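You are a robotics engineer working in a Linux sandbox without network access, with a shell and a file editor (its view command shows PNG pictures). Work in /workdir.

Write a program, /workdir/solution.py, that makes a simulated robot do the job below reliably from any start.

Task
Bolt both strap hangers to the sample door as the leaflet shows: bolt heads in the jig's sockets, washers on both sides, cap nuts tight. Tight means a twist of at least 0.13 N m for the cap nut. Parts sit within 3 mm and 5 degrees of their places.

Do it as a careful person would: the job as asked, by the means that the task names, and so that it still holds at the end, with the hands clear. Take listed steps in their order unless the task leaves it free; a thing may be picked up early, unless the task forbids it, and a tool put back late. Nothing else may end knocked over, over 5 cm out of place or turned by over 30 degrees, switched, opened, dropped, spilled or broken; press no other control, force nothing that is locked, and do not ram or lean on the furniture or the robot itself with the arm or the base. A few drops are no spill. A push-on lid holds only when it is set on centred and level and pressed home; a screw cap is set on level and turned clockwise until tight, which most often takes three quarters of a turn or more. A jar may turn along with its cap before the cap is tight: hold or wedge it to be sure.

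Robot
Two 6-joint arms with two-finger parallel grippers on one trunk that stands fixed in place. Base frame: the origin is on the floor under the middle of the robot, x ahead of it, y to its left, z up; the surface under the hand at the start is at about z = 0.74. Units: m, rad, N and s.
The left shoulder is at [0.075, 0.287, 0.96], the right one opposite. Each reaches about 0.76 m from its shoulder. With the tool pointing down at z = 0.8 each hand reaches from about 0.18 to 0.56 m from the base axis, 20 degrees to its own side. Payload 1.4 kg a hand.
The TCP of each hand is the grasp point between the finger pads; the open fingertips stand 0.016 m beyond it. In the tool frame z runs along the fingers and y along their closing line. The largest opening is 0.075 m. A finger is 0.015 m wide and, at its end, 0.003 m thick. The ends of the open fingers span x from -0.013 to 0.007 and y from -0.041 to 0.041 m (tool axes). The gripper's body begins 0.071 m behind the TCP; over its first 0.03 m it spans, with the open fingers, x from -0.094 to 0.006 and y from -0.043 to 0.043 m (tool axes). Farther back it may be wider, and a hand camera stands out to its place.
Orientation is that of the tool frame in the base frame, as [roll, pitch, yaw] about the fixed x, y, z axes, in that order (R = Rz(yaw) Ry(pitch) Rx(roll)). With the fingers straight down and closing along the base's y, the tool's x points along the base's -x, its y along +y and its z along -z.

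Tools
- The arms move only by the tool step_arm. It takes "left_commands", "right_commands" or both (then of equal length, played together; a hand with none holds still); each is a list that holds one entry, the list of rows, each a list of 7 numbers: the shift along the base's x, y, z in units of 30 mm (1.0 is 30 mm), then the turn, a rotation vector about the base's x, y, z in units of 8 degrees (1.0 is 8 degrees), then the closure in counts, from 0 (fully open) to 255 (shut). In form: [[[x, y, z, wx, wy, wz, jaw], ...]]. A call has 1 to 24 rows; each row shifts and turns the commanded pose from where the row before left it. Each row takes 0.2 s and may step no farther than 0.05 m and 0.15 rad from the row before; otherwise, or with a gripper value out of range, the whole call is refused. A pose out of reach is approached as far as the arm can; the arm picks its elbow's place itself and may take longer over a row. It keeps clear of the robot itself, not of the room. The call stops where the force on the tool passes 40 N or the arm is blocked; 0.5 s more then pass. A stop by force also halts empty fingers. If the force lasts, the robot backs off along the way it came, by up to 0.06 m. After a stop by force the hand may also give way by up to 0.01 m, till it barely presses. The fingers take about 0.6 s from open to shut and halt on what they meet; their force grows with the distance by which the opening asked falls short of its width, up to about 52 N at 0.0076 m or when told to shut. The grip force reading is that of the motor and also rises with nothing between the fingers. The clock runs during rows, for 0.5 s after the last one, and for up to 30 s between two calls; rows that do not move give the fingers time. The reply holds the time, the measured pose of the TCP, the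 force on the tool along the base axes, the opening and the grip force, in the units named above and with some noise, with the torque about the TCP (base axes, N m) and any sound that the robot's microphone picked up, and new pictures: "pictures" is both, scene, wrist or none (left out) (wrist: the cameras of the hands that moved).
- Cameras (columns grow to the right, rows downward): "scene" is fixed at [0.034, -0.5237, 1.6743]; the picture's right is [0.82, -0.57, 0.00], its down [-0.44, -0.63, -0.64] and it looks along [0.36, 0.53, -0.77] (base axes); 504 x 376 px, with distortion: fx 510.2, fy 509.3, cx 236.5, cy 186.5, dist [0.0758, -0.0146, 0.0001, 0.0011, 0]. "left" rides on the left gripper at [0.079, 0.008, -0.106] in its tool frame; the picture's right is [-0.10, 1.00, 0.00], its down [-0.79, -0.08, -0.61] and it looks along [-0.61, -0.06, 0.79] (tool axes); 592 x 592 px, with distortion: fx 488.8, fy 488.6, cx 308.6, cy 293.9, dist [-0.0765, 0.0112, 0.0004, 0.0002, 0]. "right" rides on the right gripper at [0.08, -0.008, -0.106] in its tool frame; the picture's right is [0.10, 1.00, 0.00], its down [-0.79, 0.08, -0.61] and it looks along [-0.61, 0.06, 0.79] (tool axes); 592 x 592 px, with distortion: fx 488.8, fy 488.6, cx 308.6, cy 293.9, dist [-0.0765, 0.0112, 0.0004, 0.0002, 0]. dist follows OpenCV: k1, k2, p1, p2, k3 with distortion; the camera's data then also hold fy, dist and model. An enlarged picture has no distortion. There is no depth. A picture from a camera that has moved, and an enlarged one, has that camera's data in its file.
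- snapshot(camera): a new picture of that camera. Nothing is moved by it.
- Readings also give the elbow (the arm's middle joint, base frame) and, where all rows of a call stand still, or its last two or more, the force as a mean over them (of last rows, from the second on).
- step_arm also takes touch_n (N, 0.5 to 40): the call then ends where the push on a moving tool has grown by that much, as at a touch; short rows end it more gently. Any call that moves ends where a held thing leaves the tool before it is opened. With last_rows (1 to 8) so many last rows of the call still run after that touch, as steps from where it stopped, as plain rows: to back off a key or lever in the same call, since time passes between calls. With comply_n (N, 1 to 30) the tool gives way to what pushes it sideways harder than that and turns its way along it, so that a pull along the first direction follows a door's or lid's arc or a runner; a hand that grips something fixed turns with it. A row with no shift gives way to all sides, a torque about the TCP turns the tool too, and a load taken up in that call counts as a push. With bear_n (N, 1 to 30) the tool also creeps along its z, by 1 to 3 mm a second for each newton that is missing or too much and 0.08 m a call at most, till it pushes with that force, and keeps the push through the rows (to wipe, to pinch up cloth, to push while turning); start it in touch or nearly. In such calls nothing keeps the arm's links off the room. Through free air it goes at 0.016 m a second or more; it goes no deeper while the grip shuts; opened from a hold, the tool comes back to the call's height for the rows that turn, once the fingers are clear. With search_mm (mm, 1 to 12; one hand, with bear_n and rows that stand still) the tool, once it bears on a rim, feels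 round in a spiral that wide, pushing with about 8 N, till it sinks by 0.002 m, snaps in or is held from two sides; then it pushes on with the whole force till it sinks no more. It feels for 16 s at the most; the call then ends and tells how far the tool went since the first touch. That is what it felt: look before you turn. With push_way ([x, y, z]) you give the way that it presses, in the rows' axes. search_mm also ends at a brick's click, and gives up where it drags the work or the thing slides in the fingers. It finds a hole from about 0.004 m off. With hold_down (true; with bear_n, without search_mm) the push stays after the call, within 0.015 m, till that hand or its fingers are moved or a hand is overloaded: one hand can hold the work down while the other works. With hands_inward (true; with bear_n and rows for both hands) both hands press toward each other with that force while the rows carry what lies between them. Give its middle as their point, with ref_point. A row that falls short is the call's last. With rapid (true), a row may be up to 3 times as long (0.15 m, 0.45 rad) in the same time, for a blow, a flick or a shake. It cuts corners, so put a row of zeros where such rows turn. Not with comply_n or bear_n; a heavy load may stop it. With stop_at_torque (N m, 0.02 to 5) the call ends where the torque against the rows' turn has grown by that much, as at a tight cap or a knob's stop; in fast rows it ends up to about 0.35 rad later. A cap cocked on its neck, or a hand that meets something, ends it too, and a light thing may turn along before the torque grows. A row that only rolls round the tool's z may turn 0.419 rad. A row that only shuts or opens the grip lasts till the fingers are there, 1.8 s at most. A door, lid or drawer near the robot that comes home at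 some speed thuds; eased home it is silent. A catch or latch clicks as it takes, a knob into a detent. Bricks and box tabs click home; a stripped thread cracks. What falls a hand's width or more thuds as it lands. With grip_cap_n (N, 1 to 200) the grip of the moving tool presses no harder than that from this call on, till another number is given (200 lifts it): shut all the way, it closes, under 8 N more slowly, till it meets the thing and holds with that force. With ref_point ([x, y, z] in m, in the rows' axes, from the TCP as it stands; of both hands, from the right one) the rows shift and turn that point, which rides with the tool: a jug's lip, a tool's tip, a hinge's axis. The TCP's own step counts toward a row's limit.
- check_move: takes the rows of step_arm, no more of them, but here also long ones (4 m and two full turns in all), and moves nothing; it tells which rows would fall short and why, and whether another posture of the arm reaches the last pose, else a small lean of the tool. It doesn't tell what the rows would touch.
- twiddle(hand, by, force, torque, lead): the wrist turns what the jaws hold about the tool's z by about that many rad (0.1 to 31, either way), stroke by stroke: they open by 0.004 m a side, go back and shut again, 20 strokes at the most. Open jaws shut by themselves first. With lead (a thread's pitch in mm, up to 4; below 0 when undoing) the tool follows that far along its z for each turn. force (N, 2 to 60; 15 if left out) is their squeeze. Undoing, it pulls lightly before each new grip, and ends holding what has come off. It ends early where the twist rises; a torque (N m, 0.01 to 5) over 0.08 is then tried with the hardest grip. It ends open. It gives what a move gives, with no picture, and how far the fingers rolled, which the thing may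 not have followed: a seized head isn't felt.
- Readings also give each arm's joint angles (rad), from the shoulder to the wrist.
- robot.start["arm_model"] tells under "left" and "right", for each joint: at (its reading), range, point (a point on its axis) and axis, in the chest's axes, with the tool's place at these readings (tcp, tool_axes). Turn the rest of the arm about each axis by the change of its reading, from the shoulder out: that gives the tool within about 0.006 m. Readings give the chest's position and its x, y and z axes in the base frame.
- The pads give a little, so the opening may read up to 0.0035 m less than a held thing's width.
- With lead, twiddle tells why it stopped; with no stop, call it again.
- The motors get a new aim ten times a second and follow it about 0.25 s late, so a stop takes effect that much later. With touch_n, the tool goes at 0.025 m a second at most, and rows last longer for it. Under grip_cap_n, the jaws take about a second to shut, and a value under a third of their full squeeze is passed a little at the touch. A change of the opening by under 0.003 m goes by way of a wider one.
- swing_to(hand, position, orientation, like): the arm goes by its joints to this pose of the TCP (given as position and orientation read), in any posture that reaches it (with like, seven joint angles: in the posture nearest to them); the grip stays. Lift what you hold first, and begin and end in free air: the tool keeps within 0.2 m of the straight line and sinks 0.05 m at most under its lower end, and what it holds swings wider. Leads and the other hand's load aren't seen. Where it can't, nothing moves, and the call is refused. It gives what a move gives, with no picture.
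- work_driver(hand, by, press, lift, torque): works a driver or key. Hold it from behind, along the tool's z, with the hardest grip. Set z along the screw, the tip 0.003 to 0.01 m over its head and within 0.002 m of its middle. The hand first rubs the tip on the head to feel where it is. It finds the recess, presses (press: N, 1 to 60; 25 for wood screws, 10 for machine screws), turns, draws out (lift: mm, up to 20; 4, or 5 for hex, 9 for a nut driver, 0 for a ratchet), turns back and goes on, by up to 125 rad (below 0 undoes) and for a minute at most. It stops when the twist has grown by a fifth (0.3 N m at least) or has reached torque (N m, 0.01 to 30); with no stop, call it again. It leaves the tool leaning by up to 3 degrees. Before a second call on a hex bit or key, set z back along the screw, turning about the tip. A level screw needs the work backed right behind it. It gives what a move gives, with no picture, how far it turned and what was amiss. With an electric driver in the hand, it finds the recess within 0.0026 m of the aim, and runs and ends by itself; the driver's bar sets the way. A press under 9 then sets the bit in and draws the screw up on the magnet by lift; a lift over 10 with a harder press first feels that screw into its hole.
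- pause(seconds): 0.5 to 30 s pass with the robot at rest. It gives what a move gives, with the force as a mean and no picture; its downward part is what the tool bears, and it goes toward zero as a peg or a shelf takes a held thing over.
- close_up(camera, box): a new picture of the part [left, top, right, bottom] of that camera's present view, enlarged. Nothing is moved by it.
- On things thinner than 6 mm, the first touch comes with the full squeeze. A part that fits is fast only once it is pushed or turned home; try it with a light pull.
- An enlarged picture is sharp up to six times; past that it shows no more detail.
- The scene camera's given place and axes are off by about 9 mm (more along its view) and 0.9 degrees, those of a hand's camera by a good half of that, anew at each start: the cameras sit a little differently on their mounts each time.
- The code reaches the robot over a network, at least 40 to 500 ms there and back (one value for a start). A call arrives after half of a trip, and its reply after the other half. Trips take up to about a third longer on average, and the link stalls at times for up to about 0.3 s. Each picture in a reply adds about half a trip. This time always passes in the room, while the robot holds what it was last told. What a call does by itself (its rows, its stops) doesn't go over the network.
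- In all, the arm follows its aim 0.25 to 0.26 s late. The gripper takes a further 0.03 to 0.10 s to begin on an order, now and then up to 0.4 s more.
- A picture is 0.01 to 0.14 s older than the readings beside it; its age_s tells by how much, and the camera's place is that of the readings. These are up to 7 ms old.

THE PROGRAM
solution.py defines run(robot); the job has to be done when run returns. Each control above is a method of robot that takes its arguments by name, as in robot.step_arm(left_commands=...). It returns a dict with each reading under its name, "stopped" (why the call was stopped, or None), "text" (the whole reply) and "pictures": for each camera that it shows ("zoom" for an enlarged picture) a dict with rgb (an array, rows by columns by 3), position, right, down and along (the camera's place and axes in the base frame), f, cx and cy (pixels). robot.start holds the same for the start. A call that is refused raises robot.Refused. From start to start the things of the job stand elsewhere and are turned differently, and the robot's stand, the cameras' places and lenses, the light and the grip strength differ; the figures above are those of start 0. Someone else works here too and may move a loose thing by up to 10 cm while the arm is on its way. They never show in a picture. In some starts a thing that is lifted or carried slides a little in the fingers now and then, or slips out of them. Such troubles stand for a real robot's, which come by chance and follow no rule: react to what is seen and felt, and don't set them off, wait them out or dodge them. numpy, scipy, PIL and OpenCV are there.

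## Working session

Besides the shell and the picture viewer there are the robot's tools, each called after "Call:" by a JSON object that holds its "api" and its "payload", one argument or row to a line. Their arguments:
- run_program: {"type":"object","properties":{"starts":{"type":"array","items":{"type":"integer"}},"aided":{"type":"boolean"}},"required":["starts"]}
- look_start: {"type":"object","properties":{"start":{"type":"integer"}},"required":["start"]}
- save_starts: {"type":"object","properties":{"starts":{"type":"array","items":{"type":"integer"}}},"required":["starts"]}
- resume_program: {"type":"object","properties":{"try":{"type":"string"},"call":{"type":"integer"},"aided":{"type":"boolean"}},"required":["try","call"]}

Start 0 reads:
clock: 0.0
left_position: [0.2571, 0.09, 1.0025]
left_orientation: [-3.14, 0.002, 3.13]
left_wrist_force: [-0.4, 0.0, -0.2]
left_torque: [0.04, 0.01, -0.01]
left_finger_gap: 0.075
left_finger_force: 0.0
left_joint angles: [0.717, 0.185, 0.0, 1.534, 1.421, 1.571, 0.705]
left_elbow: [0.112, 0.2549, 1.22]
right_position: [0.2394, -0.4938, 0.9577]
right_orientation: [-3.14, -0.002, 3.131]
right_wrist_force: [-0.4, 0.5, 0.2]
right_torque: [-0.05, -0.02, 0.02]
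right_finger_gap: 0.075
right_finger_force: 0.1
right_joint angles: [-0.714, 0.094, 0.0, 1.815, 1.23, 1.573, -0.703]
right_elbow: [0.0938, -0.33, 1.2229]
chest position: [0.0001, -0.0001, 0.9599]
chest axes: [[1.0, -0.0002, 0.0], [0.0002, 1.0, 0.0], [0.0, 0.0, 1.0]]
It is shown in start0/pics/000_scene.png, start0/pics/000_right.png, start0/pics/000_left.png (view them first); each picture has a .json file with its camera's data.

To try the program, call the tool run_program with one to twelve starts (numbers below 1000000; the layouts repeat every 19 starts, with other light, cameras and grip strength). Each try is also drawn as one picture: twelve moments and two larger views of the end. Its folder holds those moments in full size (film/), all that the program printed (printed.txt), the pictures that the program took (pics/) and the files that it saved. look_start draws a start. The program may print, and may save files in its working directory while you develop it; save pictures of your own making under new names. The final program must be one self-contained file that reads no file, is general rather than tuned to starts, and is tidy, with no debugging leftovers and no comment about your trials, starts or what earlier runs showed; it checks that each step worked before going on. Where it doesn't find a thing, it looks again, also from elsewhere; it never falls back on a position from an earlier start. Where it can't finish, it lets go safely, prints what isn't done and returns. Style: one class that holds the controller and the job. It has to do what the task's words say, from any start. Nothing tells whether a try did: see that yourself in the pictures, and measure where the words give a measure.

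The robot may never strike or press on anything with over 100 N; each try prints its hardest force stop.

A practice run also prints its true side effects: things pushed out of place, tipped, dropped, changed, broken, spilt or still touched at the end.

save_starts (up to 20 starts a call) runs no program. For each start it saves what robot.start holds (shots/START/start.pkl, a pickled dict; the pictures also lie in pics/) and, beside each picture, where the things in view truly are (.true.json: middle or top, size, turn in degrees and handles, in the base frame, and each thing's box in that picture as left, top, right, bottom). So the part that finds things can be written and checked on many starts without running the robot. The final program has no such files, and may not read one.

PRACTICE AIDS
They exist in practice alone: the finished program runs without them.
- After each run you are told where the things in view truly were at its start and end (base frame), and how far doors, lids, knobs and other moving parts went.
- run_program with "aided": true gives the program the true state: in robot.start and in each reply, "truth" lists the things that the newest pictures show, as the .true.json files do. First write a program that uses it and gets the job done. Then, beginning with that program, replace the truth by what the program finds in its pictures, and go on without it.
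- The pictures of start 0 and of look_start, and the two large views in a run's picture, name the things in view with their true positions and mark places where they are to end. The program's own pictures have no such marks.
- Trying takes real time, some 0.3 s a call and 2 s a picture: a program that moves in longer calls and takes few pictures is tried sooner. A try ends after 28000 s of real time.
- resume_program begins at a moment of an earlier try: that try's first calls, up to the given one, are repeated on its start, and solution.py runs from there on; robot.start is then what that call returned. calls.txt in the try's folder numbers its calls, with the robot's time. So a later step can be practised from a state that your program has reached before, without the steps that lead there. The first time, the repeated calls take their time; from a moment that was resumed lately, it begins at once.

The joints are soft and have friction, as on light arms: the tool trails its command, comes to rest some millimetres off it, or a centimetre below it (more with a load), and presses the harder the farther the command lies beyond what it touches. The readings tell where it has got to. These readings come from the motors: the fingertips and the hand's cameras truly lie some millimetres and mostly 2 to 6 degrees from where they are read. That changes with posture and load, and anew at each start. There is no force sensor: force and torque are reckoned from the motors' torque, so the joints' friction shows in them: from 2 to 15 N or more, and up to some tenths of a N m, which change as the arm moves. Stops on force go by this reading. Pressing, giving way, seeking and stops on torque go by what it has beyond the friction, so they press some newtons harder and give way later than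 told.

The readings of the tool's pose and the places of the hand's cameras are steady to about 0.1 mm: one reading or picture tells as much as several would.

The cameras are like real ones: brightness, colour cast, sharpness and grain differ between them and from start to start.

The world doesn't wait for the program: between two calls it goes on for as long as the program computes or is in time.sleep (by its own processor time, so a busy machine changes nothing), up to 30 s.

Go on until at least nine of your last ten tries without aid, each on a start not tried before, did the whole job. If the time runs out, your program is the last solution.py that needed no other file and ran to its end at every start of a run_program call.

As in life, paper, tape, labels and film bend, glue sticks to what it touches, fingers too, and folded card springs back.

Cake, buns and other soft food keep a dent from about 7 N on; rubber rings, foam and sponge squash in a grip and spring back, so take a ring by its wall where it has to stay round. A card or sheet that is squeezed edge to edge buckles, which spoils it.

```bash
cd /workdir && ls -laR . | head -50 && cat start0/pics/*.json; nproc; free -g; python3 -c "import cv2, scipy, numpy; print(cv2.__version__, scipy.__version__, numpy.__version__)"; python3 --version
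```

```text
.:
total 16
drwxr-xr-x  4 agent agent 4096 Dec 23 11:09 .
drwxr-xr-x 22 root  root  4096 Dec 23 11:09 ..
drwxr-xr-x  2 agent agent 4096 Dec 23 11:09 pics
drwxr-xr-x  3 agent agent 4096 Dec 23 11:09 start0

./pics:
total 8
drwxr-xr-x 2 agent agent 4096 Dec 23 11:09 .
drwxr-xr-x 4 agent agent 4096 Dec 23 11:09 ..

./start0:
total 12
drwxr-xr-x 3 agent agent 4096 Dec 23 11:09 .
drwxr-xr-x 4 agent agent 4096 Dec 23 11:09 ..
drwxr-xr-x 2 agent agent 4096 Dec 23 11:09 pics

./start0/pics:
total 1232
drwxr-xr-x 2 agent agent   4096 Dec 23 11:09 .
drwxr-xr-x 3 agent agent   4096 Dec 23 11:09 ..
-rw-r--r-- 1 agent agent    275 Jan  1  1970 000_left.json
-rw-r--r-- 1 agent agent 500510 Jan  1  1970 000_left.png
-rw-r--r-- 1 agent agent    277 Jan  1  1970 000_right.json
-rw-r--r-- 1 agent agent 390008 Jan  1  1970 000_right.png
-rw-r--r-- 1 agent agent    276 Jan  1  1970 000_scene.json
-rw-r--r-- 1 agent agent 341397 Jan  1  1970 000_scene.png
{"position": [0.1779, 0.099, 1.1087], "right": [0.1096, 0.994, -0.0011], "down": [0.7849, -0.086, 0.6136], "along": [0.6098, -0.0681, -0.7896], "f": 488.8, "cx": 308.6, "cy": 293.9, "fy": 488.6, "dist": [-0.0765, 0.0112, 0.0004, 0.0002, 0], "model": "radial", "age_s": 0.029}{"position": [0.1596, -0.5014, 1.0639], "right": [-0.0863, 0.9962, -0.0015], "down": [0.788, 0.0692, 0.6118], "along": [0.6097, 0.0516, -0.7909], "f": 488.8, "cx": 308.6, "cy": 293.9, "fy": 488.6, "dist": [-0.0765, 0.0112, 0.0004, 0.0002, 0], "model": "radial", "age_s": 0.031}{"position": [0.034, -0.5237, 1.6743], "right": [0.8239, -0.5668, 0.0], "down": [-0.4362, -0.6341, -0.6385], "along": [0.3619, 0.5261, -0.7696], "f": 510.2, "cx": 236.5, "cy": 186.5, "fy": 509.3, "dist": [0.0758, -0.0146, 0.0001, 0.0011, 0], "model": "radial", "age_s": 0.116}2
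               total        used        free      shared  buff/cache   available
Mem:               3           0           3           0           0           3
Swap:              0           0           0
4.12.0 1.16.1 2.3.5
Python 3.13.15
```

View /workdir/start0/pics/000_scene.png

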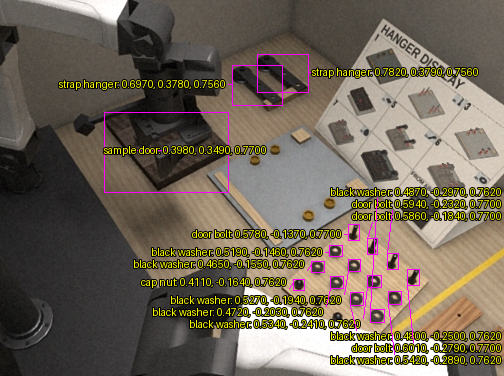

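View /workdir/start0/pics/000_right.png

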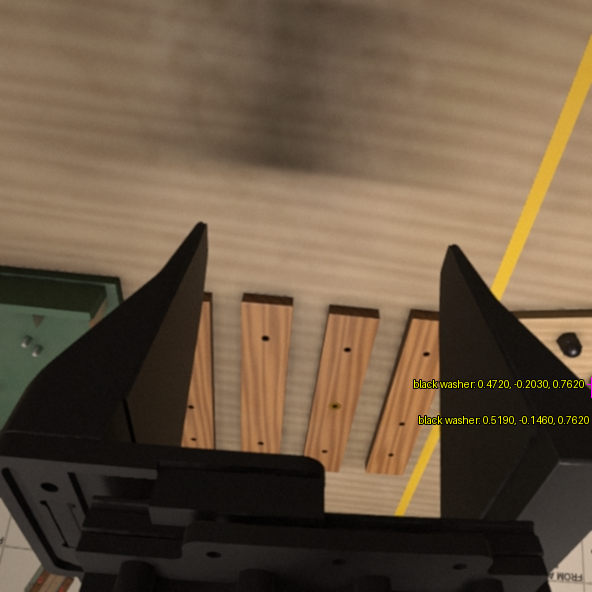

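View /workdir/start0/pics/000_left.png

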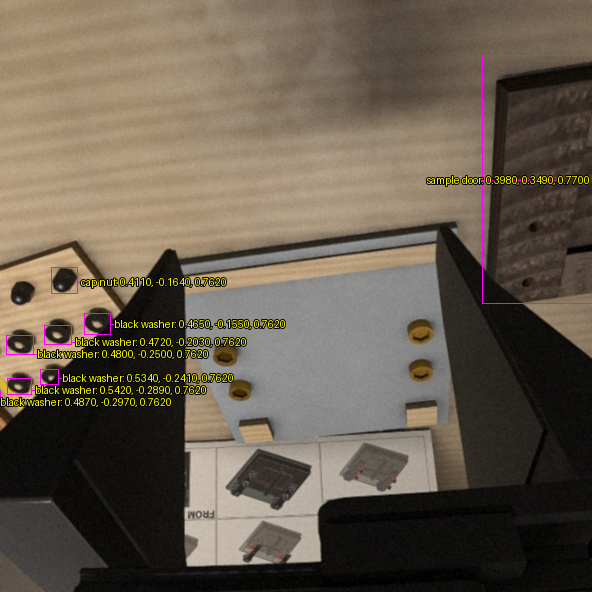

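Call:
{"api": "save_starts", "payload": {
  "starts": [0,1,2,3,4,5,6,7,8,9,10,11,12,13,14,15,16,17,18]
}}

```text
shots/0: start.pkl, pics/000_scene.true.json, pics/000_right.true.json, pics/000_left.true.json
shots/1: start.pkl, pics/000_scene.true.json, pics/000_right.true.json, pics/000_left.true.json
shots/2: start.pkl, pics/000_scene.true.json, pics/000_right.true.json, pics/000_left.true.json
shots/3: start.pkl, pics/000_scene.true.json, pics/000_right.true.json, pics/000_left.true.json
shots/4: start.pkl, pics/000_scene.true.json, pics/000_right.true.json, pics/000_left.true.json
shots/5: start.pkl, pics/000_scene.true.json, pics/000_right.true.json, pics/000_left.true.json
shots/6: start.pkl, pics/000_scene.true.json, pics/000_right.true.json, pics/000_left.true.json
shots/7: start.pkl, pics/000_scene.true.json, pics/000_right.true.json, pics/000_left.true.json
shots/8: start.pkl, pics/000_scene.true.json, pics/000_right.true.json, pics/000_left.true.json
shots/9: start.pkl, pics/000_scene.true.json, pics/000_right.true.json, pics/000_left.true.json
shots/10: start.pkl, pics/000_scene.true.json, pics/000_right.true.json, pics/000_left.true.json
shots/11: start.pkl, pics/000_scene.true.json, pics/000_right.true.json, pics/000_left.true.json
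shots/12: start.pkl, pics/000_scene.true.json, pics/000_right.true.json, pics/000_left.true.json
shots/13: start.pkl, pics/000_scene.true.json, pics/000_right.true.json, pics/000_left.true.json
shots/14: start.pkl, pics/000_scene.true.json, pics/000_right.true.json, pics/000_left.true.json
shots/15: start.pkl, pics/000_scene.true.json, pics/000_right.true.json, pics/000_left.true.json
shots/16: start.pkl, pics/000_scene.true.json, pics/000_right.true.json, pics/000_left.true.json
shots/17: start.pkl, pics/000_scene.true.json, pics/000_right.true.json, pics/000_left.true.json
shots/18: start.pkl, pics/000_scene.true.json, pics/000_right.true.json, pics/000_left.true.json
```

Call:
{"api": "look_start", "payload": {
  "start": 1
}}

```text
clock: 0.0
left_position: [0.3206, 0.0975, 0.9597]
left_orientation: [3.134, 0.003, 3.137]
left_wrist_force: [-0.4, 0.7, 0.4]
left_torque: [-0.02, 0.03, 0.01]
left_finger_gap: 0.0751
left_finger_force: 0.0
left_joint angles: [0.59, 0.363, 0.0, 1.473, 1.307, 1.578, 0.585]
left_elbow: [0.155, 0.237, 1.2069]
right_position: [0.3314, -0.2135, 0.9598]
right_orientation: [3.131, 0.0, -3.135]
right_wrist_force: [-1.7, 0.6, 0.2]
right_torque: [0.01, -0.03, 0.01]
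right_finger_gap: 0.0751
right_finger_force: 0.1
right_joint angles: [0.264, 0.211, 0.0, 1.674, 1.257, 1.56, 0.257]
right_elbow: [0.1332, -0.28, 1.2181]
chest position: [0.0001, -0.0001, 0.9599]
chest axes: [[1.0, -0.0002, 0.0], [0.0002, 1.0, 0.0], [0.0, 0.0, 1.0]]
pictures: runs/002_start1/pics/000_scene.png, runs/002_start1/pics/000_right.png, runs/002_start1/pics/000_left.png
```

```bash
cd /workdir && cat shots/0/pics/000_scene.true.json; echo; ls -R shots/0; python3 -c "
import pickle
d=pickle.load(open('shots/0/start.pkl','rb'))
for k,v in d.items():
    if k!='pictures': print(k,':',v)
for k,v in d['pictures'].items(): print(k,{a:(b if a!='rgb' else b.shape) for a,b in v.items()})
"
```

```text
{"time_s": 0.0, "things": [{"name": "sample door", "centre": [0.398, 0.349, 0.77], "size": [0.26, 0.2, 0.06], "yaw": -89.0, "tilt": 0, "foot_top_z": [0.74, 0.8], "box": [104, 112, 228, 192]}, {"name": "strap hanger", "centre": [0.697, 0.378, 0.756], "size": [0.056, 0.188, 0.033], "yaw": 1.0, "tilt": 0, "foot_top_z": [0.74, 0.773], "box": [232, 65, 282, 105]}, {"name": "strap hanger", "centre": [0.782, 0.379, 0.756], "size": [0.056, 0.188, 0.033], "yaw": 1.0, "tilt": 0, "foot_top_z": [0.74, 0.773], "box": [257, 54, 308, 92]}, {"name": "door bolt", "centre": [0.578, -0.137, 0.77], "size": [0.014, 0.017, 0.044], "yaw": -77.0, "tilt": 0, "foot_top_z": [0.748, 0.792], "box": [348, 224, 359, 240]}, {"name": "black washer", "centre": [0.519, -0.146, 0.762], "size": [0.025, 0.025, 0.002], "yaw": -81.0, "tilt": 0, "foot_top_z": [0.761, 0.763], "box": [329, 245, 342, 256]}, {"name": "black washer", "centre": [0.465, -0.155, 0.762], "size": [0.025, 0.025, 0.002], "yaw": -81.0, "tilt": 0, "foot_top_z": [0.761, 0.763], "box": [311, 261, 324, 272]}, {"name": "door bolt", "centre": [0.586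, -0.184, 0.77], "size": [0.014, 0.017, 0.044], "yaw": -90.0, "tilt": 0, "foot_top_z": [0.748, 0.792], "box": [367, 238, 377, 254]}, {"name": "black washer", "centre": [0.527, -0.194, 0.762], "size": [0.025, 0.025, 0.002], "yaw": -81.0, "tilt": 0, "foot_top_z": [0.761, 0.763], "box": [348, 259, 360, 271]}, {"name": "black washer", "centre": [0.472, -0.203, 0.762], "size": [0.025, 0.025, 0.002], "yaw": -81.0, "tilt": 0, "foot_top_z": [0.761, 0.763], "box": [330, 276, 343, 288]}, {"name": "door bolt", "centre": [0.594, -0.232, 0.77], "size": [0.014, 0.017, 0.044], "yaw": -67.0, "tilt": 0, "foot_top_z": [0.748, 0.792], "box": [387, 253, 398, 269]}, {"name": "black washer", "centre": [0.534, -0.241, 0.762], "size": [0.025, 0.025, 0.002], "yaw": -81.0, "tilt": 0, "foot_top_z": [0.761, 0.763], "box": [367, 275, 381, 287]}, {"name": "black washer", "centre": [0.48, -0.25, 0.762], "size": [0.025, 0.025, 0.002], "yaw": -81.0, "tilt": 0, "foot_top_z": [0.761, 0.763], "box": [350, 292, 363, 305]}, {"name": "door bolt", "centre": [0.601, -0.279, 0.77], "size": [0.014, 0.017, 0.044], "yaw": -83.0, "tilt": 0, "foot_top_z": [0.748, 0.792], "box": [407, 269, 419, 285]}, {"name": "black washer", "centre": [0.542, -0.289, 0.762], "size": [0.025, 0.025, 0.002], "yaw": -81.0, "tilt": 0, "foot_top_z": [0.761, 0.763], "box": [388, 291, 401, 304]}, {"name": "black washer", "centre": [0.487, -0.297, 0.762], "size": [0.025, 0.025, 0.002], "yaw": -81.0, "tilt": 0, "foot_top_z": [0.761, 0.763], "box": [370, 309, 384, 322]}, {"name": "cap nut", "centre": [0.411, -0.164, 0.762], "size": [0.018, 0.02, 0.02], "yaw": -81.0, "tilt": 0, "foot_top_z": [0.752, 0.772], "box": [293, 279, 304, 290]}]}
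shots/0:
pics
start.pkl

shots/0/pics:
000_left.json
000_left.png
000_left.true.json
000_right.json
000_right.png
000_right.true.json
000_scene.json
000_scene.png
000_scene.true.json
stopped : None
text : clock: 0.0
left_position: [0.2571, 0.09, 1.0025]
left_orientation: [-3.14, 0.002, 3.13]
left_wrist_force: [-0.4, 0.0, -0.2]
left_torque: [0.04, 0.01, -0.01]
left_finger_gap: 0.075
left_finger_force: 0.0
left_joint angles: [0.717, 0.185, 0.0, 1.534, 1.421, 1.571, 0.705]
left_elbow: [0.112, 0.2549, 1.22]
right_position: [0.2394, -0.4938, 0.9577]
right_orientation: [-3.14, -0.002, 3.131]
right_wrist_force: [-0.4, 0.5, 0.2]
right_torque: [-0.05, -0.02, 0.02]
right_finger_gap: 0.075
right_finger_force: 0.1
right_joint angles: [-0.714, 0.094, 0.0, 1.815, 1.23, 1.573, -0.703]
right_elbow: [0.0938, -0.33, 1.2229]
chest position: [0.0001, -0.0001, 0.9599]
chest axes: [[1.0, -0.0002, 0.0], [0.0002, 1.0, 0.0], [0.0, 0.0, 1.0]]
clock : 0.0
left_position : [0.2571, 0.09, 1.0025]
left_orientation : [-3.14, 0.002, 3.13]
left_wrist_force : [-0.4, 0.0, -0.2]
left_torque : [0.04, 0.01, -0.01]
left_finger_gap : 0.075
left_finger_force : 0.0
left_joint angles : [0.717, 0.185, 0.0, 1.534, 1.421, 1.571, 0.705]
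left_elbow : [0.112, 0.2549, 1.22]
right_position : [0.2394, -0.4938, 0.9577]
right_orientation : [-3.14, -0.002, 3.131]
right_wrist_force : [-0.4, 0.5, 0.2]
right_torque : [-0.05, -0.02, 0.02]
right_finger_gap : 0.075
right_finger_force : 0.1
right_joint angles : [-0.714, 0.094, 0.0, 1.815, 1.23, 1.573, -0.703]
right_elbow : [0.0938, -0.33, 1.2229]
chest position : [0.0001, -0.0001, 0.9599]
chest axes : [[1.0, -0.0002, 0.0], [0.0002, 1.0, 0.0], [0.0, 0.0, 1.0]]
arm_model : {'left': {'at': [0.71716, 0.18448, 0.0, 1.53414, 1.4214, 1.57027, 0.70546], 'range': [[-2.58309, 3.01942], [-1.53589, 2.05949], [0.0, 0.0], [0.03491, 3.05433], [-1.53589, 1.53589], [0.03491, 3.10669], [-2.05949, 2.05949]], 'point': [[0.06, 0.3, -0.0409], [0.0751, 0.2868, 0.0], [0.0751, 0.2868, 0.0], [0.1115, 0.255, 0.2595], [0.3008, 0.0899, 0.2828], [0.3307, 0.0639, 0.2089], [0.301, 0.0898, 0.1735]], 'axis': [[0.0, 0.0, -1.0], [0.6572, 0.7537, 0.0], [0.0, 0.0, 0.0], [0.6572, 0.7537, 0.0], [0.6572, 0.7537, 0.0], [0.7537, -0.6572, 0.0016], [-0.0009, 0.0015, 1.0]], 'slides': [False, False, False, False, False, False, False], 'tcp': [0.2571, 0.0902, 0.0424], 'tool_axes': [[-0.9999, 0.0116, -0.0009], [0.0116, 0.9999, -0.0014], [0.0009, -0.0015, -1.0]]}, 'right': {'at': [-0.71454, 0.09495, 0.0, 1.81532, 1.23098, 1.57289, -0.70389], 'range': [[-2.58309, 3.01942], [-1.53589, 2.05949], [0.0, 0.0], [0.03491, 3.05433], [-1.53589, 1.53589], [0.03491, 3.10669], [-2.05949, 2.05949]], 'point': [[0.06, -0.3, -0.0409], [0.0751, -0.3131, 0.0], [0.0751, -0.3131, 0.0], [0.094, -0.3295, 0.2628], [0.2836, -0.494, 0.2378], [0.3135, -0.5199, 0.1638], [0.2836, -0.4941, 0.1285]], 'axis': [[0.0, 0.0, 1.0], [0.6553, 0.7554, 0.0], [0.0, 0.0, 0.0], [0.6553, 0.7554, 0.0], [0.6553, 0.7554, 0.0], [-0.7554, 0.6553, -0.0004], [-0.0011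, -0.0018, -1.0]], 'slides': [False, False, False, False, False, False, False], 'tcp': [0.2395, -0.4938, -0.0024], 'tool_axes': [[-0.9999, 0.0107, 0.0011], [0.0107, 0.9999, -0.0018], [-0.0011, -0.0018, -1.0]]}}
scene {'position': array([ 0.034 , -0.5237,  1.6743]), 'right': array([ 0.8239, -0.5668,  0.    ]), 'down': array([-0.4362, -0.6341, -0.6385]), 'along': array([ 0.3619,  0.5261, -0.7696]), 'f': 510.2, 'cx': 236.5, 'cy': 186.5, 'fy': 509.3, 'dist': array([ 0.0758, -0.0146,  0.0001,  0.0011,  0.    ]), 'model': 'radial', 'age_s': 0.116, 'rgb': (376, 504, 3)}
right {'position': array([ 0.1596, -0.5014,  1.0639]), 'right': array([-0.0863,  0.9962, -0.0015]), 'down': array([0.788 , 0.0692, 0.6118]), 'along': array([ 0.6097,  0.0516, -0.7909]), 'f': 488.8, 'cx': 308.6, 'cy': 293.9, 'fy': 488.6, 'dist': array([-0.0765,  0.0112,  0.0004,  0.0002,  0.    ]), 'model': 'radial', 'age_s': 0.031, 'rgb': (592, 592, 3)}
left {'position': array([0.1779, 0.099 , 1.1087]), 'right': array([ 0.1096,  0.994 , -0.0011]), 'down': array([ 0.7849, -0.086 ,  0.6136]), 'along': array([ 0.6098, -0.0681, -0.7896]), 'f': 488.8, 'cx': 308.6, 'cy': 293.9, 'fy': 488.6, 'dist': array([-0.0765,  0.0112,  0.0004,  0.0002,  0.    ]), 'model': 'radial', 'age_s': 0.029, 'rgb': (592, 592, 3)}
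```

```bash
cd /workdir && mkdir -p tmp && python3 -c "
import pickle, numpy as np, cv2
ims=[]
for i in range(19):
    d=pickle.load(open(f'shots/{i}/start.pkl','rb'))
    im=d['pictures']['scene']['rgb'][:,:,::-1].copy()
    print(i, im.shape, d['pictures']['scene']['position'], d['pictures']['scene']['f'], d['pictures']['left']['rgb'].shape, d['pictures']['left']['f'], d['left_position'], d['right_position'], d['chest position'] if 'chest position' in d else '')
    c=np.zeros((420,560,3),np.uint8); s=min(420/im.shape[0],560/im.shape[1]); im=cv2.resize(im,None,fx=s,fy=s); c[:im.shape[0],:im.shape[1]]=im[:420,:560]
    cv2.putText(c,str(i),(5,25),0,1,(0,255,0),2)
    ims.append(c)
ims.append(ims[0]*0)
for j in range(0,20,6):
    x=ims[j:j+6]
    while len(x)<6: x.append(ims[0]*0)
    cv2.imwrite(f'tmp/sc{j//6}.png',np.vstack([np.hstack(x[:3]),np.hstack(x[3:])]))
"
```

```text
0 (376, 504, 3) [ 0.034  -0.5237  1.6743] 510.2 (592, 592, 3) 488.8 [0.2571, 0.09, 1.0025] [0.2394, -0.4938, 0.9577] [0.0001, -0.0001, 0.9599]
1 (376, 504, 3) [0.2339 0.0666 1.811 ] 481.1 (592, 592, 3) 488.8 [0.3206, 0.0975, 0.9597] [0.3314, -0.2135, 0.9598] [0.0001, -0.0001, 0.9599]
2 (376, 504, 3) [0.0716 0.4177 2.128 ] 518.2 (592, 592, 3) 488.8 [0.3242, 0.0838, 0.9601] [0.3419, -0.1945, 0.9599] [-0.0, 0.0002, 0.9598]
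3 (376, 504, 3) [ 0.298  -0.5615  1.4855] 385.9 (592, 592, 3) 488.8 [0.321, 0.0964, 0.96] [0.3654, -0.2043, 0.9599] [-0.0, 0.0002, 0.96]
4 (376, 504, 3) [ 0.2138 -0.5862  1.6733] 485.0 (592, 592, 3) 488.8 [0.2692, 0.0452, 0.9853] [0.2344, -0.4906, 1.0126] [0.0001, 0.0, 0.96]
5 (376, 504, 3) [ 0.2161 -0.2093  1.8655] 437.1 (592, 592, 3) 488.8 [0.2672, 0.0567, 0.9604] [0.2416, -0.4883, 1.025] [0.0001, 0.0001, 0.9599]
6 (376, 504, 3) [0.1911 0.2481 1.8295] 413.9 (592, 592, 3) 488.8 [0.3223, 0.0937, 0.9599] [0.2913, -0.161, 1.0256] [0.0001, 0.0001, 0.9601]
7 (376, 504, 3) [0.1477 0.0457 1.8591] 398.2 (592, 592, 3) 488.8 [0.2633, 0.0619, 0.9621] [0.2446, -0.4842, 0.959] [0.0001, -0.0001, 0.9599]
8 (376, 504, 3) [-0.2907 -0.8321  2.123 ] 518.2 (592, 592, 3) 488.8 [0.2584, 0.0807, 1.018] [0.3585, -0.2718, 0.9598] [-0.0, -0.0, 0.9601]
9 (376, 504, 3) [0.2657 0.1011 1.8426] 395.7 (592, 592, 3) 488.8 [0.2654, 0.0522, 0.9625] [0.3148, -0.2366, 0.9599] [-0.0001, -0.0002, 0.96]
10 (376, 504, 3) [ 0.2657 -0.2742  1.8641] 432.6 (592, 592, 3) 488.8 [0.2582, 0.0836, 1.0039] [0.2383, -0.4911, 0.9582] [0.0002, -0.0002, 0.96]
11 (376, 504, 3) [0.256  0.1982 1.8895] 447.1 (592, 592, 3) 488.8 [0.3137, 0.1073, 0.9606] [0.2913, -0.5583, 0.961] [-0.0, 0.0001, 0.96]
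12 (376, 504, 3) [ 0.2073 -0.5365  1.7612] 481.6 (592, 592, 3) 488.8 [0.2648, 0.0571, 1.0081] [0.2897, -0.557, 0.9609] [-0.0001, -0.0003, 0.96]
13 (376, 504, 3) [0.2409 0.1449 1.8919] 438.5 (592, 592, 3) 488.8 [0.3214, 0.0803, 0.9612] [0.2403, -0.4884, 0.9909] [0.0001, 0.0001, 0.96]
14 (376, 504, 3) [0.2085 0.2314 1.793 ] 407.7 (592, 592, 3) 488.8 [0.3215, 0.0799, 0.9615] [0.3347, -0.208, 0.9596] [0.0001, -0.0001, 0.9601]
15 (376, 504, 3) [0.2519 0.1769 1.8002] 414.9 (592, 592, 3) 488.8 [0.2661, 0.0641, 0.9607] [0.327, -0.2197, 0.9801] [-0.0, -0.0, 0.96]
16 (376, 504, 3) [0.1085 0.1418 1.7616] 497.7 (592, 592, 3) 488.8 [0.2649, 0.0551, 0.9978] [0.2846, -0.1728, 1.0197] [-0.0, 0.0001, 0.9599]
17 (376, 504, 3) [0.2095 0.1379 1.8199] 446.6 (592, 592, 3) 488.8 [0.2544, 0.093, 1.0138] [0.3261, -0.2212, 0.9605] [0.0, -0.0001, 0.9601]
18 (376, 504, 3) [0.1974 0.1462 1.8001] 402.2 (592, 592, 3) 488.8 [0.3224, 0.0896, 0.9604] [0.3212, -0.2286, 1.0195] [0.0, 0.0001, 0.96]
```

View /workdir/tmp/sc0.png

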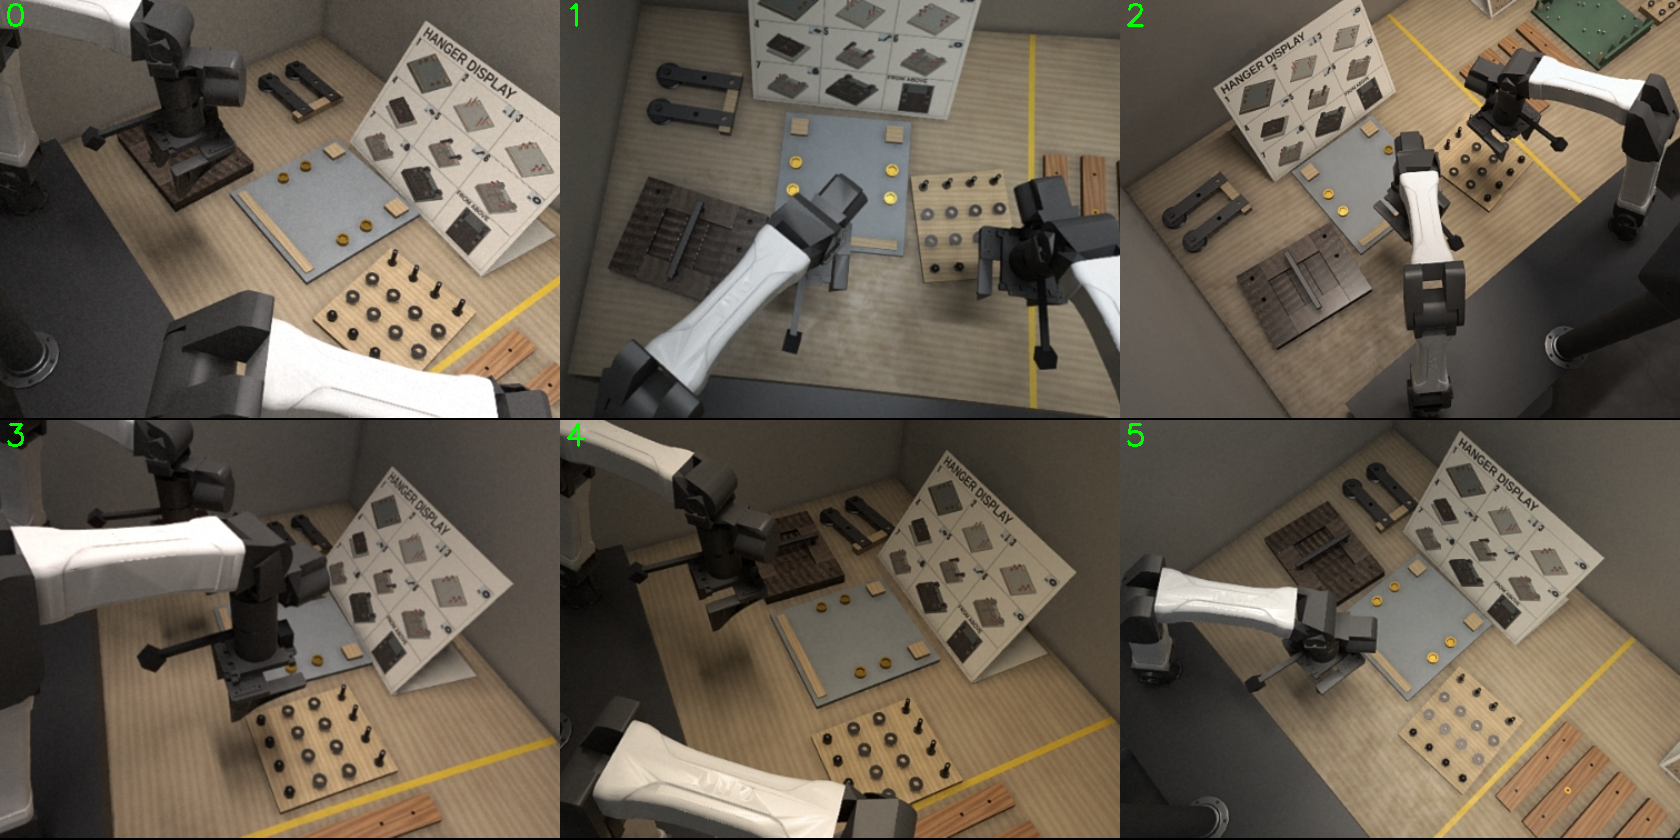

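View /workdir/tmp/sc1.png

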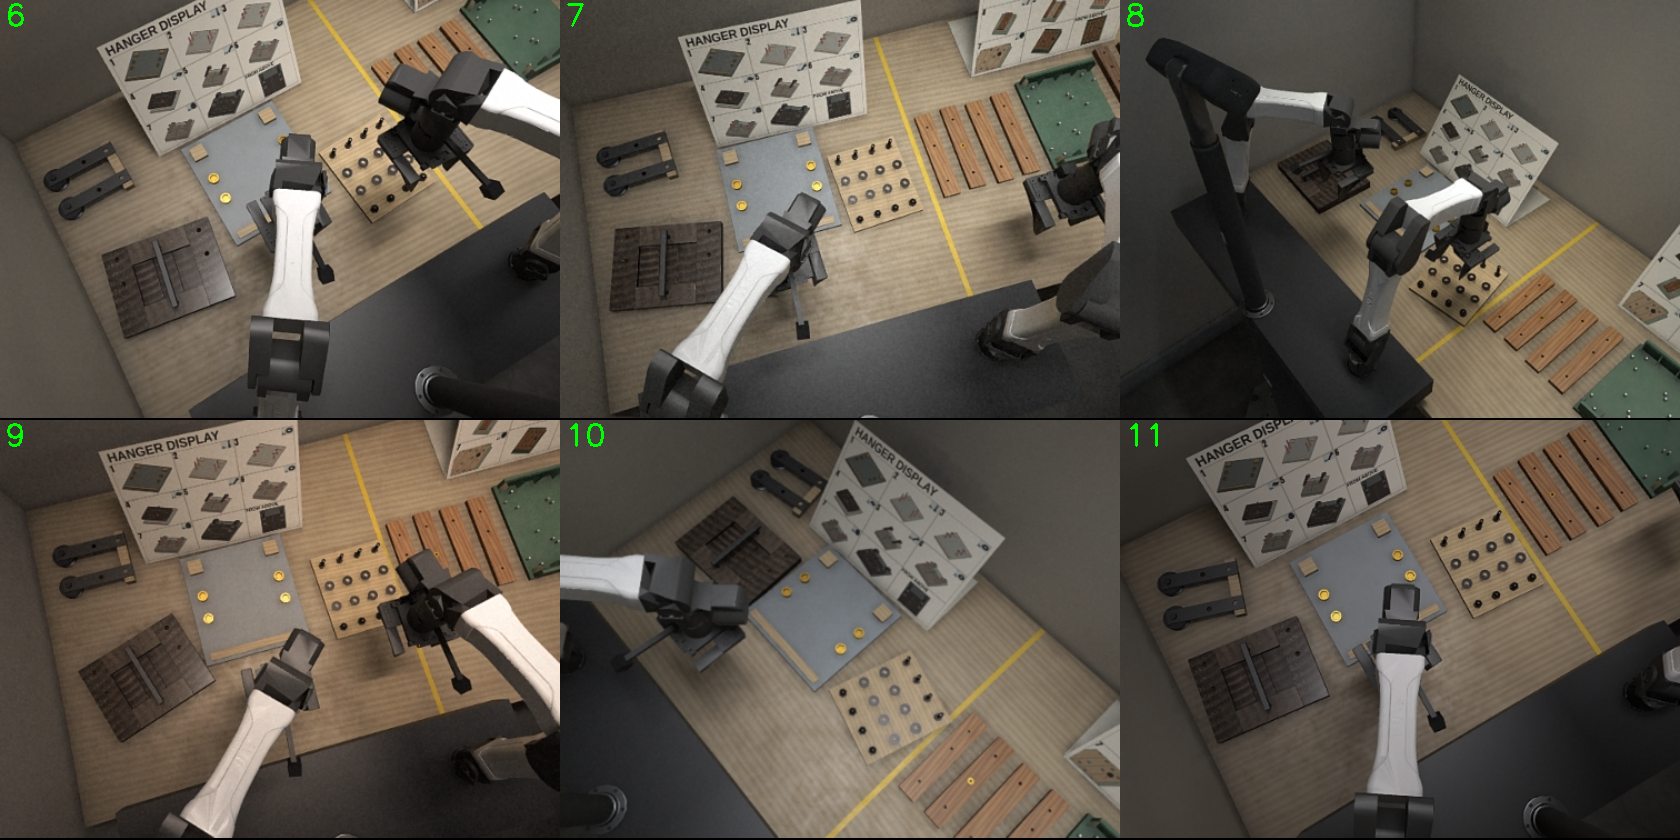

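View /workdir/tmp/sc2.png

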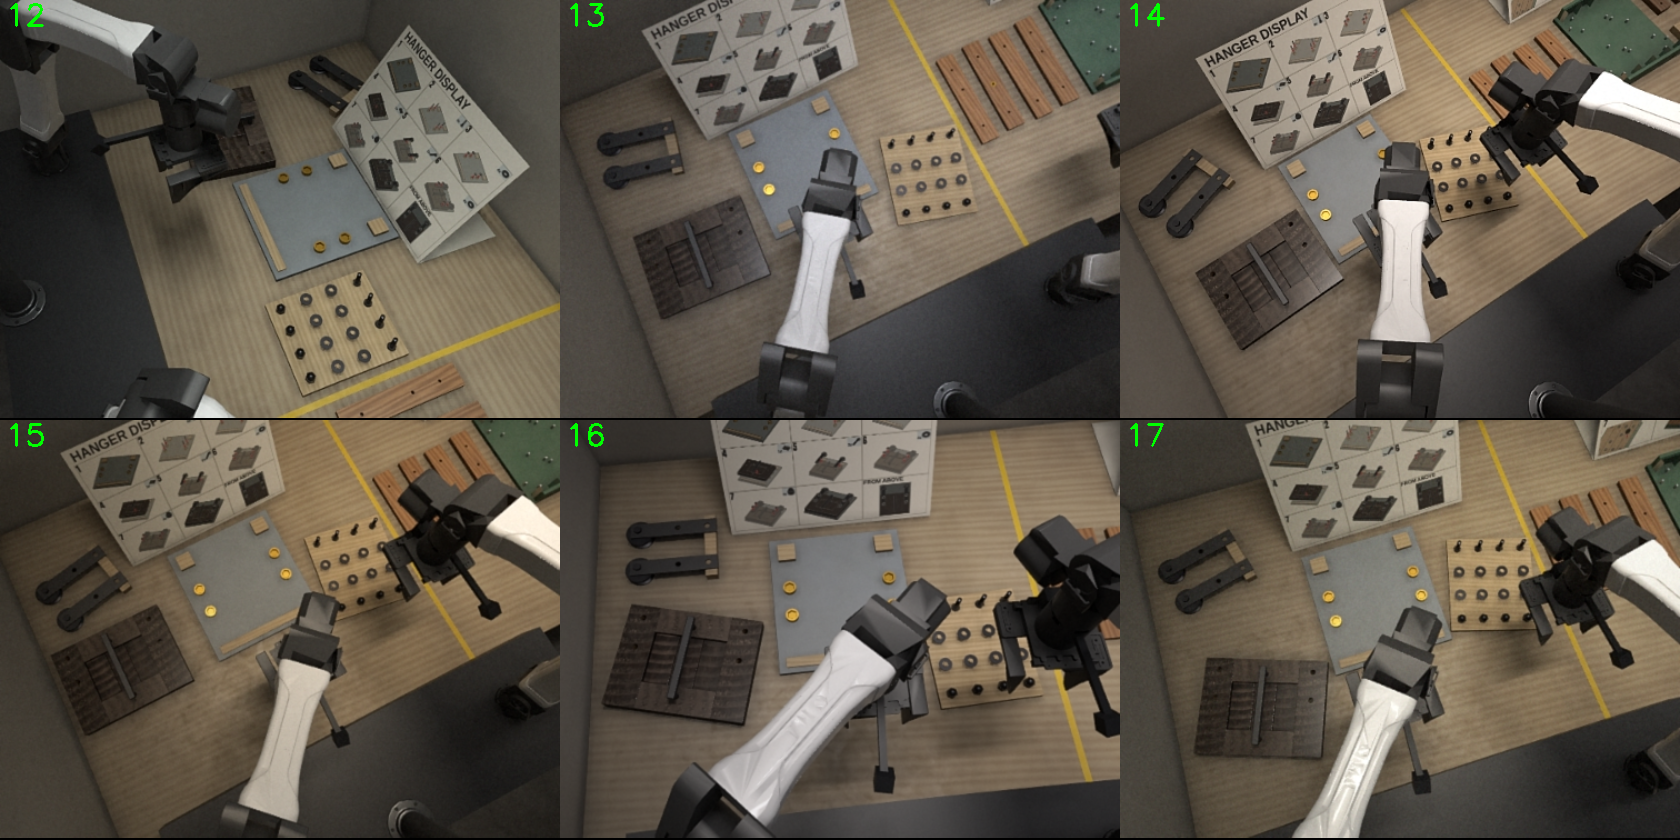

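```bash
cd /workdir && cat > solution.py <<'EOF'
import numpy as np, cv2, pickle
def run(robot):
    def z(name, cam, box):
        r = robot.close_up(camera=cam, box=box)
        p = r['pictures']['zoom']
        print(name, {k:(v if k!='rgb' else v.shape) for k,v in p.items()}, r['text'])
        cv2.imwrite(name+'.png', p['rgb'][:,:,::-1])
        return r
    r=z('leaf', 'scene', [100,0,285,138])
    print(r.keys())
    print(r.get('truth'))
    for i,(x,y) in enumerate([(145,55),(195,48),(245,38),(155,85),(200,78),(248,68),(160,115),(205,105),(250,92)]):
        z('leaf%d'%i,'scene',[x-36,y-27,x+36,y+27])
    z('hang','scene',[25,110,115,180])
    z('door','scene',[35,190,155,285])
    z('jig','scene',[130,110,270,225])
    z('board','scene',[235,115,345,215])
EOF
python3 - <<'EOF'
import json
for i in range(19):
    T={}
    for c in ['scene','left','right']:
        for t in json.load(open(f'/workdir/shots/{i}/pics/000_{c}.true.json'))['things']:
            T[(t['name'],tuple(t['centre']))]=t
    print(i, [ (k[0][:6],k[1][:2],t['yaw']) for k,t in T.items() if k[0] in('sample door','strap hanger')], set(k[0] for k in T))
    print('     ', [ (k[1][:2],t['yaw']) for k,t in T.items() if k[0] in('door bolt',)], [ (k[1][:2],t['yaw']) for k,t in T.items() if k[0] in('cap nut',)])
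EOF
```

```text
0 [('sample', (0.398, 0.349), -89.0), ('strap ', (0.697, 0.378), 1.0), ('strap ', (0.782, 0.379), 1.0)] {'black washer', 'sample door', 'strap hanger', 'cap nut', 'door bolt'}
      [((0.578, -0.137), -77.0), ((0.586, -0.184), -90.0), ((0.594, -0.232), -67.0), ((0.601, -0.279), -83.0)] [((0.411, -0.164), -81.0)]
1 [('sample', (0.406, 0.348), -103.0), ('strap ', (0.68, 0.39), -4.0), ('strap ', (0.764, 0.384), -4.0)] {'black washer', 'sample door', 'strap hanger', 'cap nut', 'door bolt'}
      [((0.565, -0.111), -76.0), ((0.573, -0.159), -89.0), ((0.582, -0.206), -66.0), ((0.59, -0.253), -82.0)] [((0.398, -0.141), -80.0)]
2 [('sample', (0.446, 0.341), -97.0), ('strap ', (0.711, 0.419), 3.0), ('strap ', (0.795, 0.424), 3.0)] {'black washer', 'sample door', 'strap hanger', 'cap nut', 'door bolt'}
      [((0.495, -0.124), -77.0), ((0.503, -0.171), -90.0), ((0.511, -0.218), -67.0), ((0.519, -0.266), -83.0)] [((0.328, -0.151), -81.0)]
3 [('sample', (0.503, 0.385), -85.0), ('strap ', (0.675, 0.391), 7.0), ('strap ', (0.759, 0.401), 7.0)] {'black washer', 'sample door', 'strap hanger', 'cap nut', 'door bolt'}
      [((0.604, -0.142), -84.0), ((0.605, -0.19), -97.0), ((0.607, -0.238), -74.0), ((0.608, -0.286), -90.0)] [((0.434, -0.147), -88.0)]
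4 [('sample', (0.529, 0.354), -92.0), ('strap ', (0.702, 0.385), 12.0), ('strap ', (0.785, 0.403), 12.0)] {'black washer', 'sample door', 'strap hanger', 'cap nut', 'door bolt'}
      [((0.577, -0.16), -87.0), ((0.576, -0.208), -100.0), ((0.576, -0.256), -77.0), ((0.575, -0.304), -93.0)] [((0.407, -0.157), -91.0)]
5 [('sample', (0.517, 0.341), -96.0), ('strap ', (0.709, 0.389), -3.0), ('strap ', (0.794, 0.386), -3.0)] {'black washer', 'sample door', 'strap hanger', 'cap nut', 'door bolt'}
      [((0.546, -0.126), -81.0), ((0.55, -0.174), -94.0), ((0.554, -0.222), -71.0), ((0.558, -0.27), -87.0)] [((0.376, -0.141), -85.0)]
6 [('sample', (0.438, 0.361), -100.0), ('strap ', (0.707, 0.423), 1.0), ('strap ', (0.792, 0.424), 1.0)] {'black washer', 'sample door', 'strap hanger', 'cap nut', 'door bolt'}
      [((0.497, -0.131), -83.0), ((0.499, -0.179), -96.0), ((0.502, -0.227), -73.0), ((0.504, -0.275), -89.0)] [((0.327, -0.14), -87.0)]
7 [('sample', (0.433, 0.361), -101.0), ('strap ', (0.683, 0.392), 4.0), ('strap ', (0.768, 0.399), 4.0)] {'black washer', 'sample door', 'strap hanger', 'cap nut', 'door bolt'}
      [((0.587, -0.118), -83.0), ((0.589, -0.165), -96.0), ((0.592, -0.213), -73.0), ((0.594, -0.261), -89.0)] [((0.417, -0.127), -87.0)]
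8 [('sample', (0.401, 0.366), -93.0), ('strap ', (0.704, 0.403), -4.0), ('strap ', (0.788, 0.397), -4.0)] {'black washer', 'sample door', 'strap hanger', 'cap nut', 'door bolt'}
      [((0.527, -0.138), -75.0), ((0.536, -0.185), -88.0), ((0.546, -0.233), -65.0), ((0.555, -0.28), -81.0)] [((0.36, -0.17), -79.0)]
9 [('sample', (0.434, 0.332), -72.0), ('strap ', (0.706, 0.4), 0.0), ('strap ', (0.791, 0.401), 0.0)] {'black washer', 'sample door', 'strap hanger', 'cap nut', 'door bolt'}
      [((0.593, -0.16), -85.0), ((0.595, -0.208), -98.0), ((0.596, -0.256), -75.0), ((0.597, -0.304), -91.0)] [((0.424, -0.164), -89.0)]
10 [('sample', (0.515, 0.326), -87.0), ('strap ', (0.713, 0.398), 11.0), ('strap ', (0.796, 0.414), 11.0)] {'black washer', 'sample door', 'strap hanger', 'cap nut', 'door bolt'}
      [((0.629, -0.173), -102.0), ((0.616, -0.219), -115.0), ((0.603, -0.265), -92.0), ((0.59, -0.312), -108.0)] [((0.465, -0.127), -106.0)]
11 [('sample', (0.494, 0.374), -96.0), ('strap ', (0.695, 0.414), -16.0), ('strap ', (0.777, 0.39), -16.0)] {'black washer', 'sample door', 'strap hanger', 'cap nut', 'door bolt'}
      [((0.565, -0.158), -89.0), ((0.563, -0.206), -102.0), ((0.56, -0.253), -79.0), ((0.557, -0.301), -95.0)] [((0.396, -0.148), -93.0)]
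12 [('sample', (0.451, 0.345), -97.0), ('strap ', (0.728, 0.39), 23.0), ('strap ', (0.806, 0.423), 23.0)] {'black washer', 'sample door', 'strap hanger', 'cap nut', 'door bolt'}
      [((0.57, -0.147), -86.0), ((0.57, -0.195), -99.0), ((0.57, -0.243), -76.0), ((0.569, -0.291), -92.0)] [((0.4, -0.146), -90.0)]
13 [('sample', (0.456, 0.358), -93.0), ('strap ', (0.706, 0.406), -11.0), ('strap ', (0.789, 0.39), -11.0)] {'black washer', 'sample door', 'strap hanger', 'cap nut', 'door bolt'}
      [((0.509, -0.156), -101.0), ((0.496, -0.203), -114.0), ((0.484, -0.249), -91.0), ((0.472, -0.295), -107.0)] [((0.344, -0.112), -105.0)]
14 [('sample', (0.476, 0.332), -88.0), ('strap ', (0.72, 0.388), 22.0), ('strap ', (0.799, 0.42), 22.0)] {'black washer', 'sample door', 'strap hanger', 'cap nut', 'door bolt'}
      [((0.548, -0.158), -106.0), ((0.532, -0.203), -119.0), ((0.516, -0.248), -96.0), ((0.499, -0.293), -112.0)] [((0.389, -0.1), -110.0)]
15 [('sample', (0.505, 0.39), -90.0), ('strap ', (0.683, 0.39), 13.0), ('strap ', (0.765, 0.409), 13.0)] {'black washer', 'sample door', 'strap hanger', 'cap nut', 'door bolt'}
      [((0.568, -0.148), -95.0), ((0.561, -0.196), -108.0), ((0.554, -0.243), -85.0), ((0.547, -0.291), -101.0)] [((0.4, -0.122), -99.0)]
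16 [('sample', (0.459, 0.363), -104.0), ('strap ', (0.666, 0.387), 0.0), ('strap ', (0.751, 0.387), 0.0)] {'black washer', 'sample door', 'strap hanger', 'cap nut', 'door bolt'}
      [((0.516, -0.118), -84.0), ((0.517, -0.166), -97.0), ((0.519, -0.214), -74.0), ((0.521, -0.262), -90.0)] [((0.346, -0.124), -88.0)]
17 [('sample', (0.399, 0.353), -110.0), ('strap ', (0.698, 0.393), 15.0), ('strap ', (0.78, 0.415), 15.0)] {'black washer', 'sample door', 'strap hanger', 'cap nut', 'door bolt'}
      [((0.617, -0.161), -103.0), ((0.603, -0.207), -116.0), ((0.59, -0.253), -93.0), ((0.576, -0.299), -109.0)] [((0.454, -0.113), -107.0)]
18 [('sample', (0.448, 0.357), -97.0), ('strap ', (0.673, 0.383), 2.0), ('strap ', (0.758, 0.387), 2.0)] {'black washer', 'sample door', 'strap hanger', 'cap nut', 'door bolt'}
      [((0.554, -0.168), -98.0), ((0.544, -0.215), -111.0), ((0.534, -0.262), -88.0), ((0.524, -0.309), -104.0)] [((0.388, -0.132), -102.0)]
```

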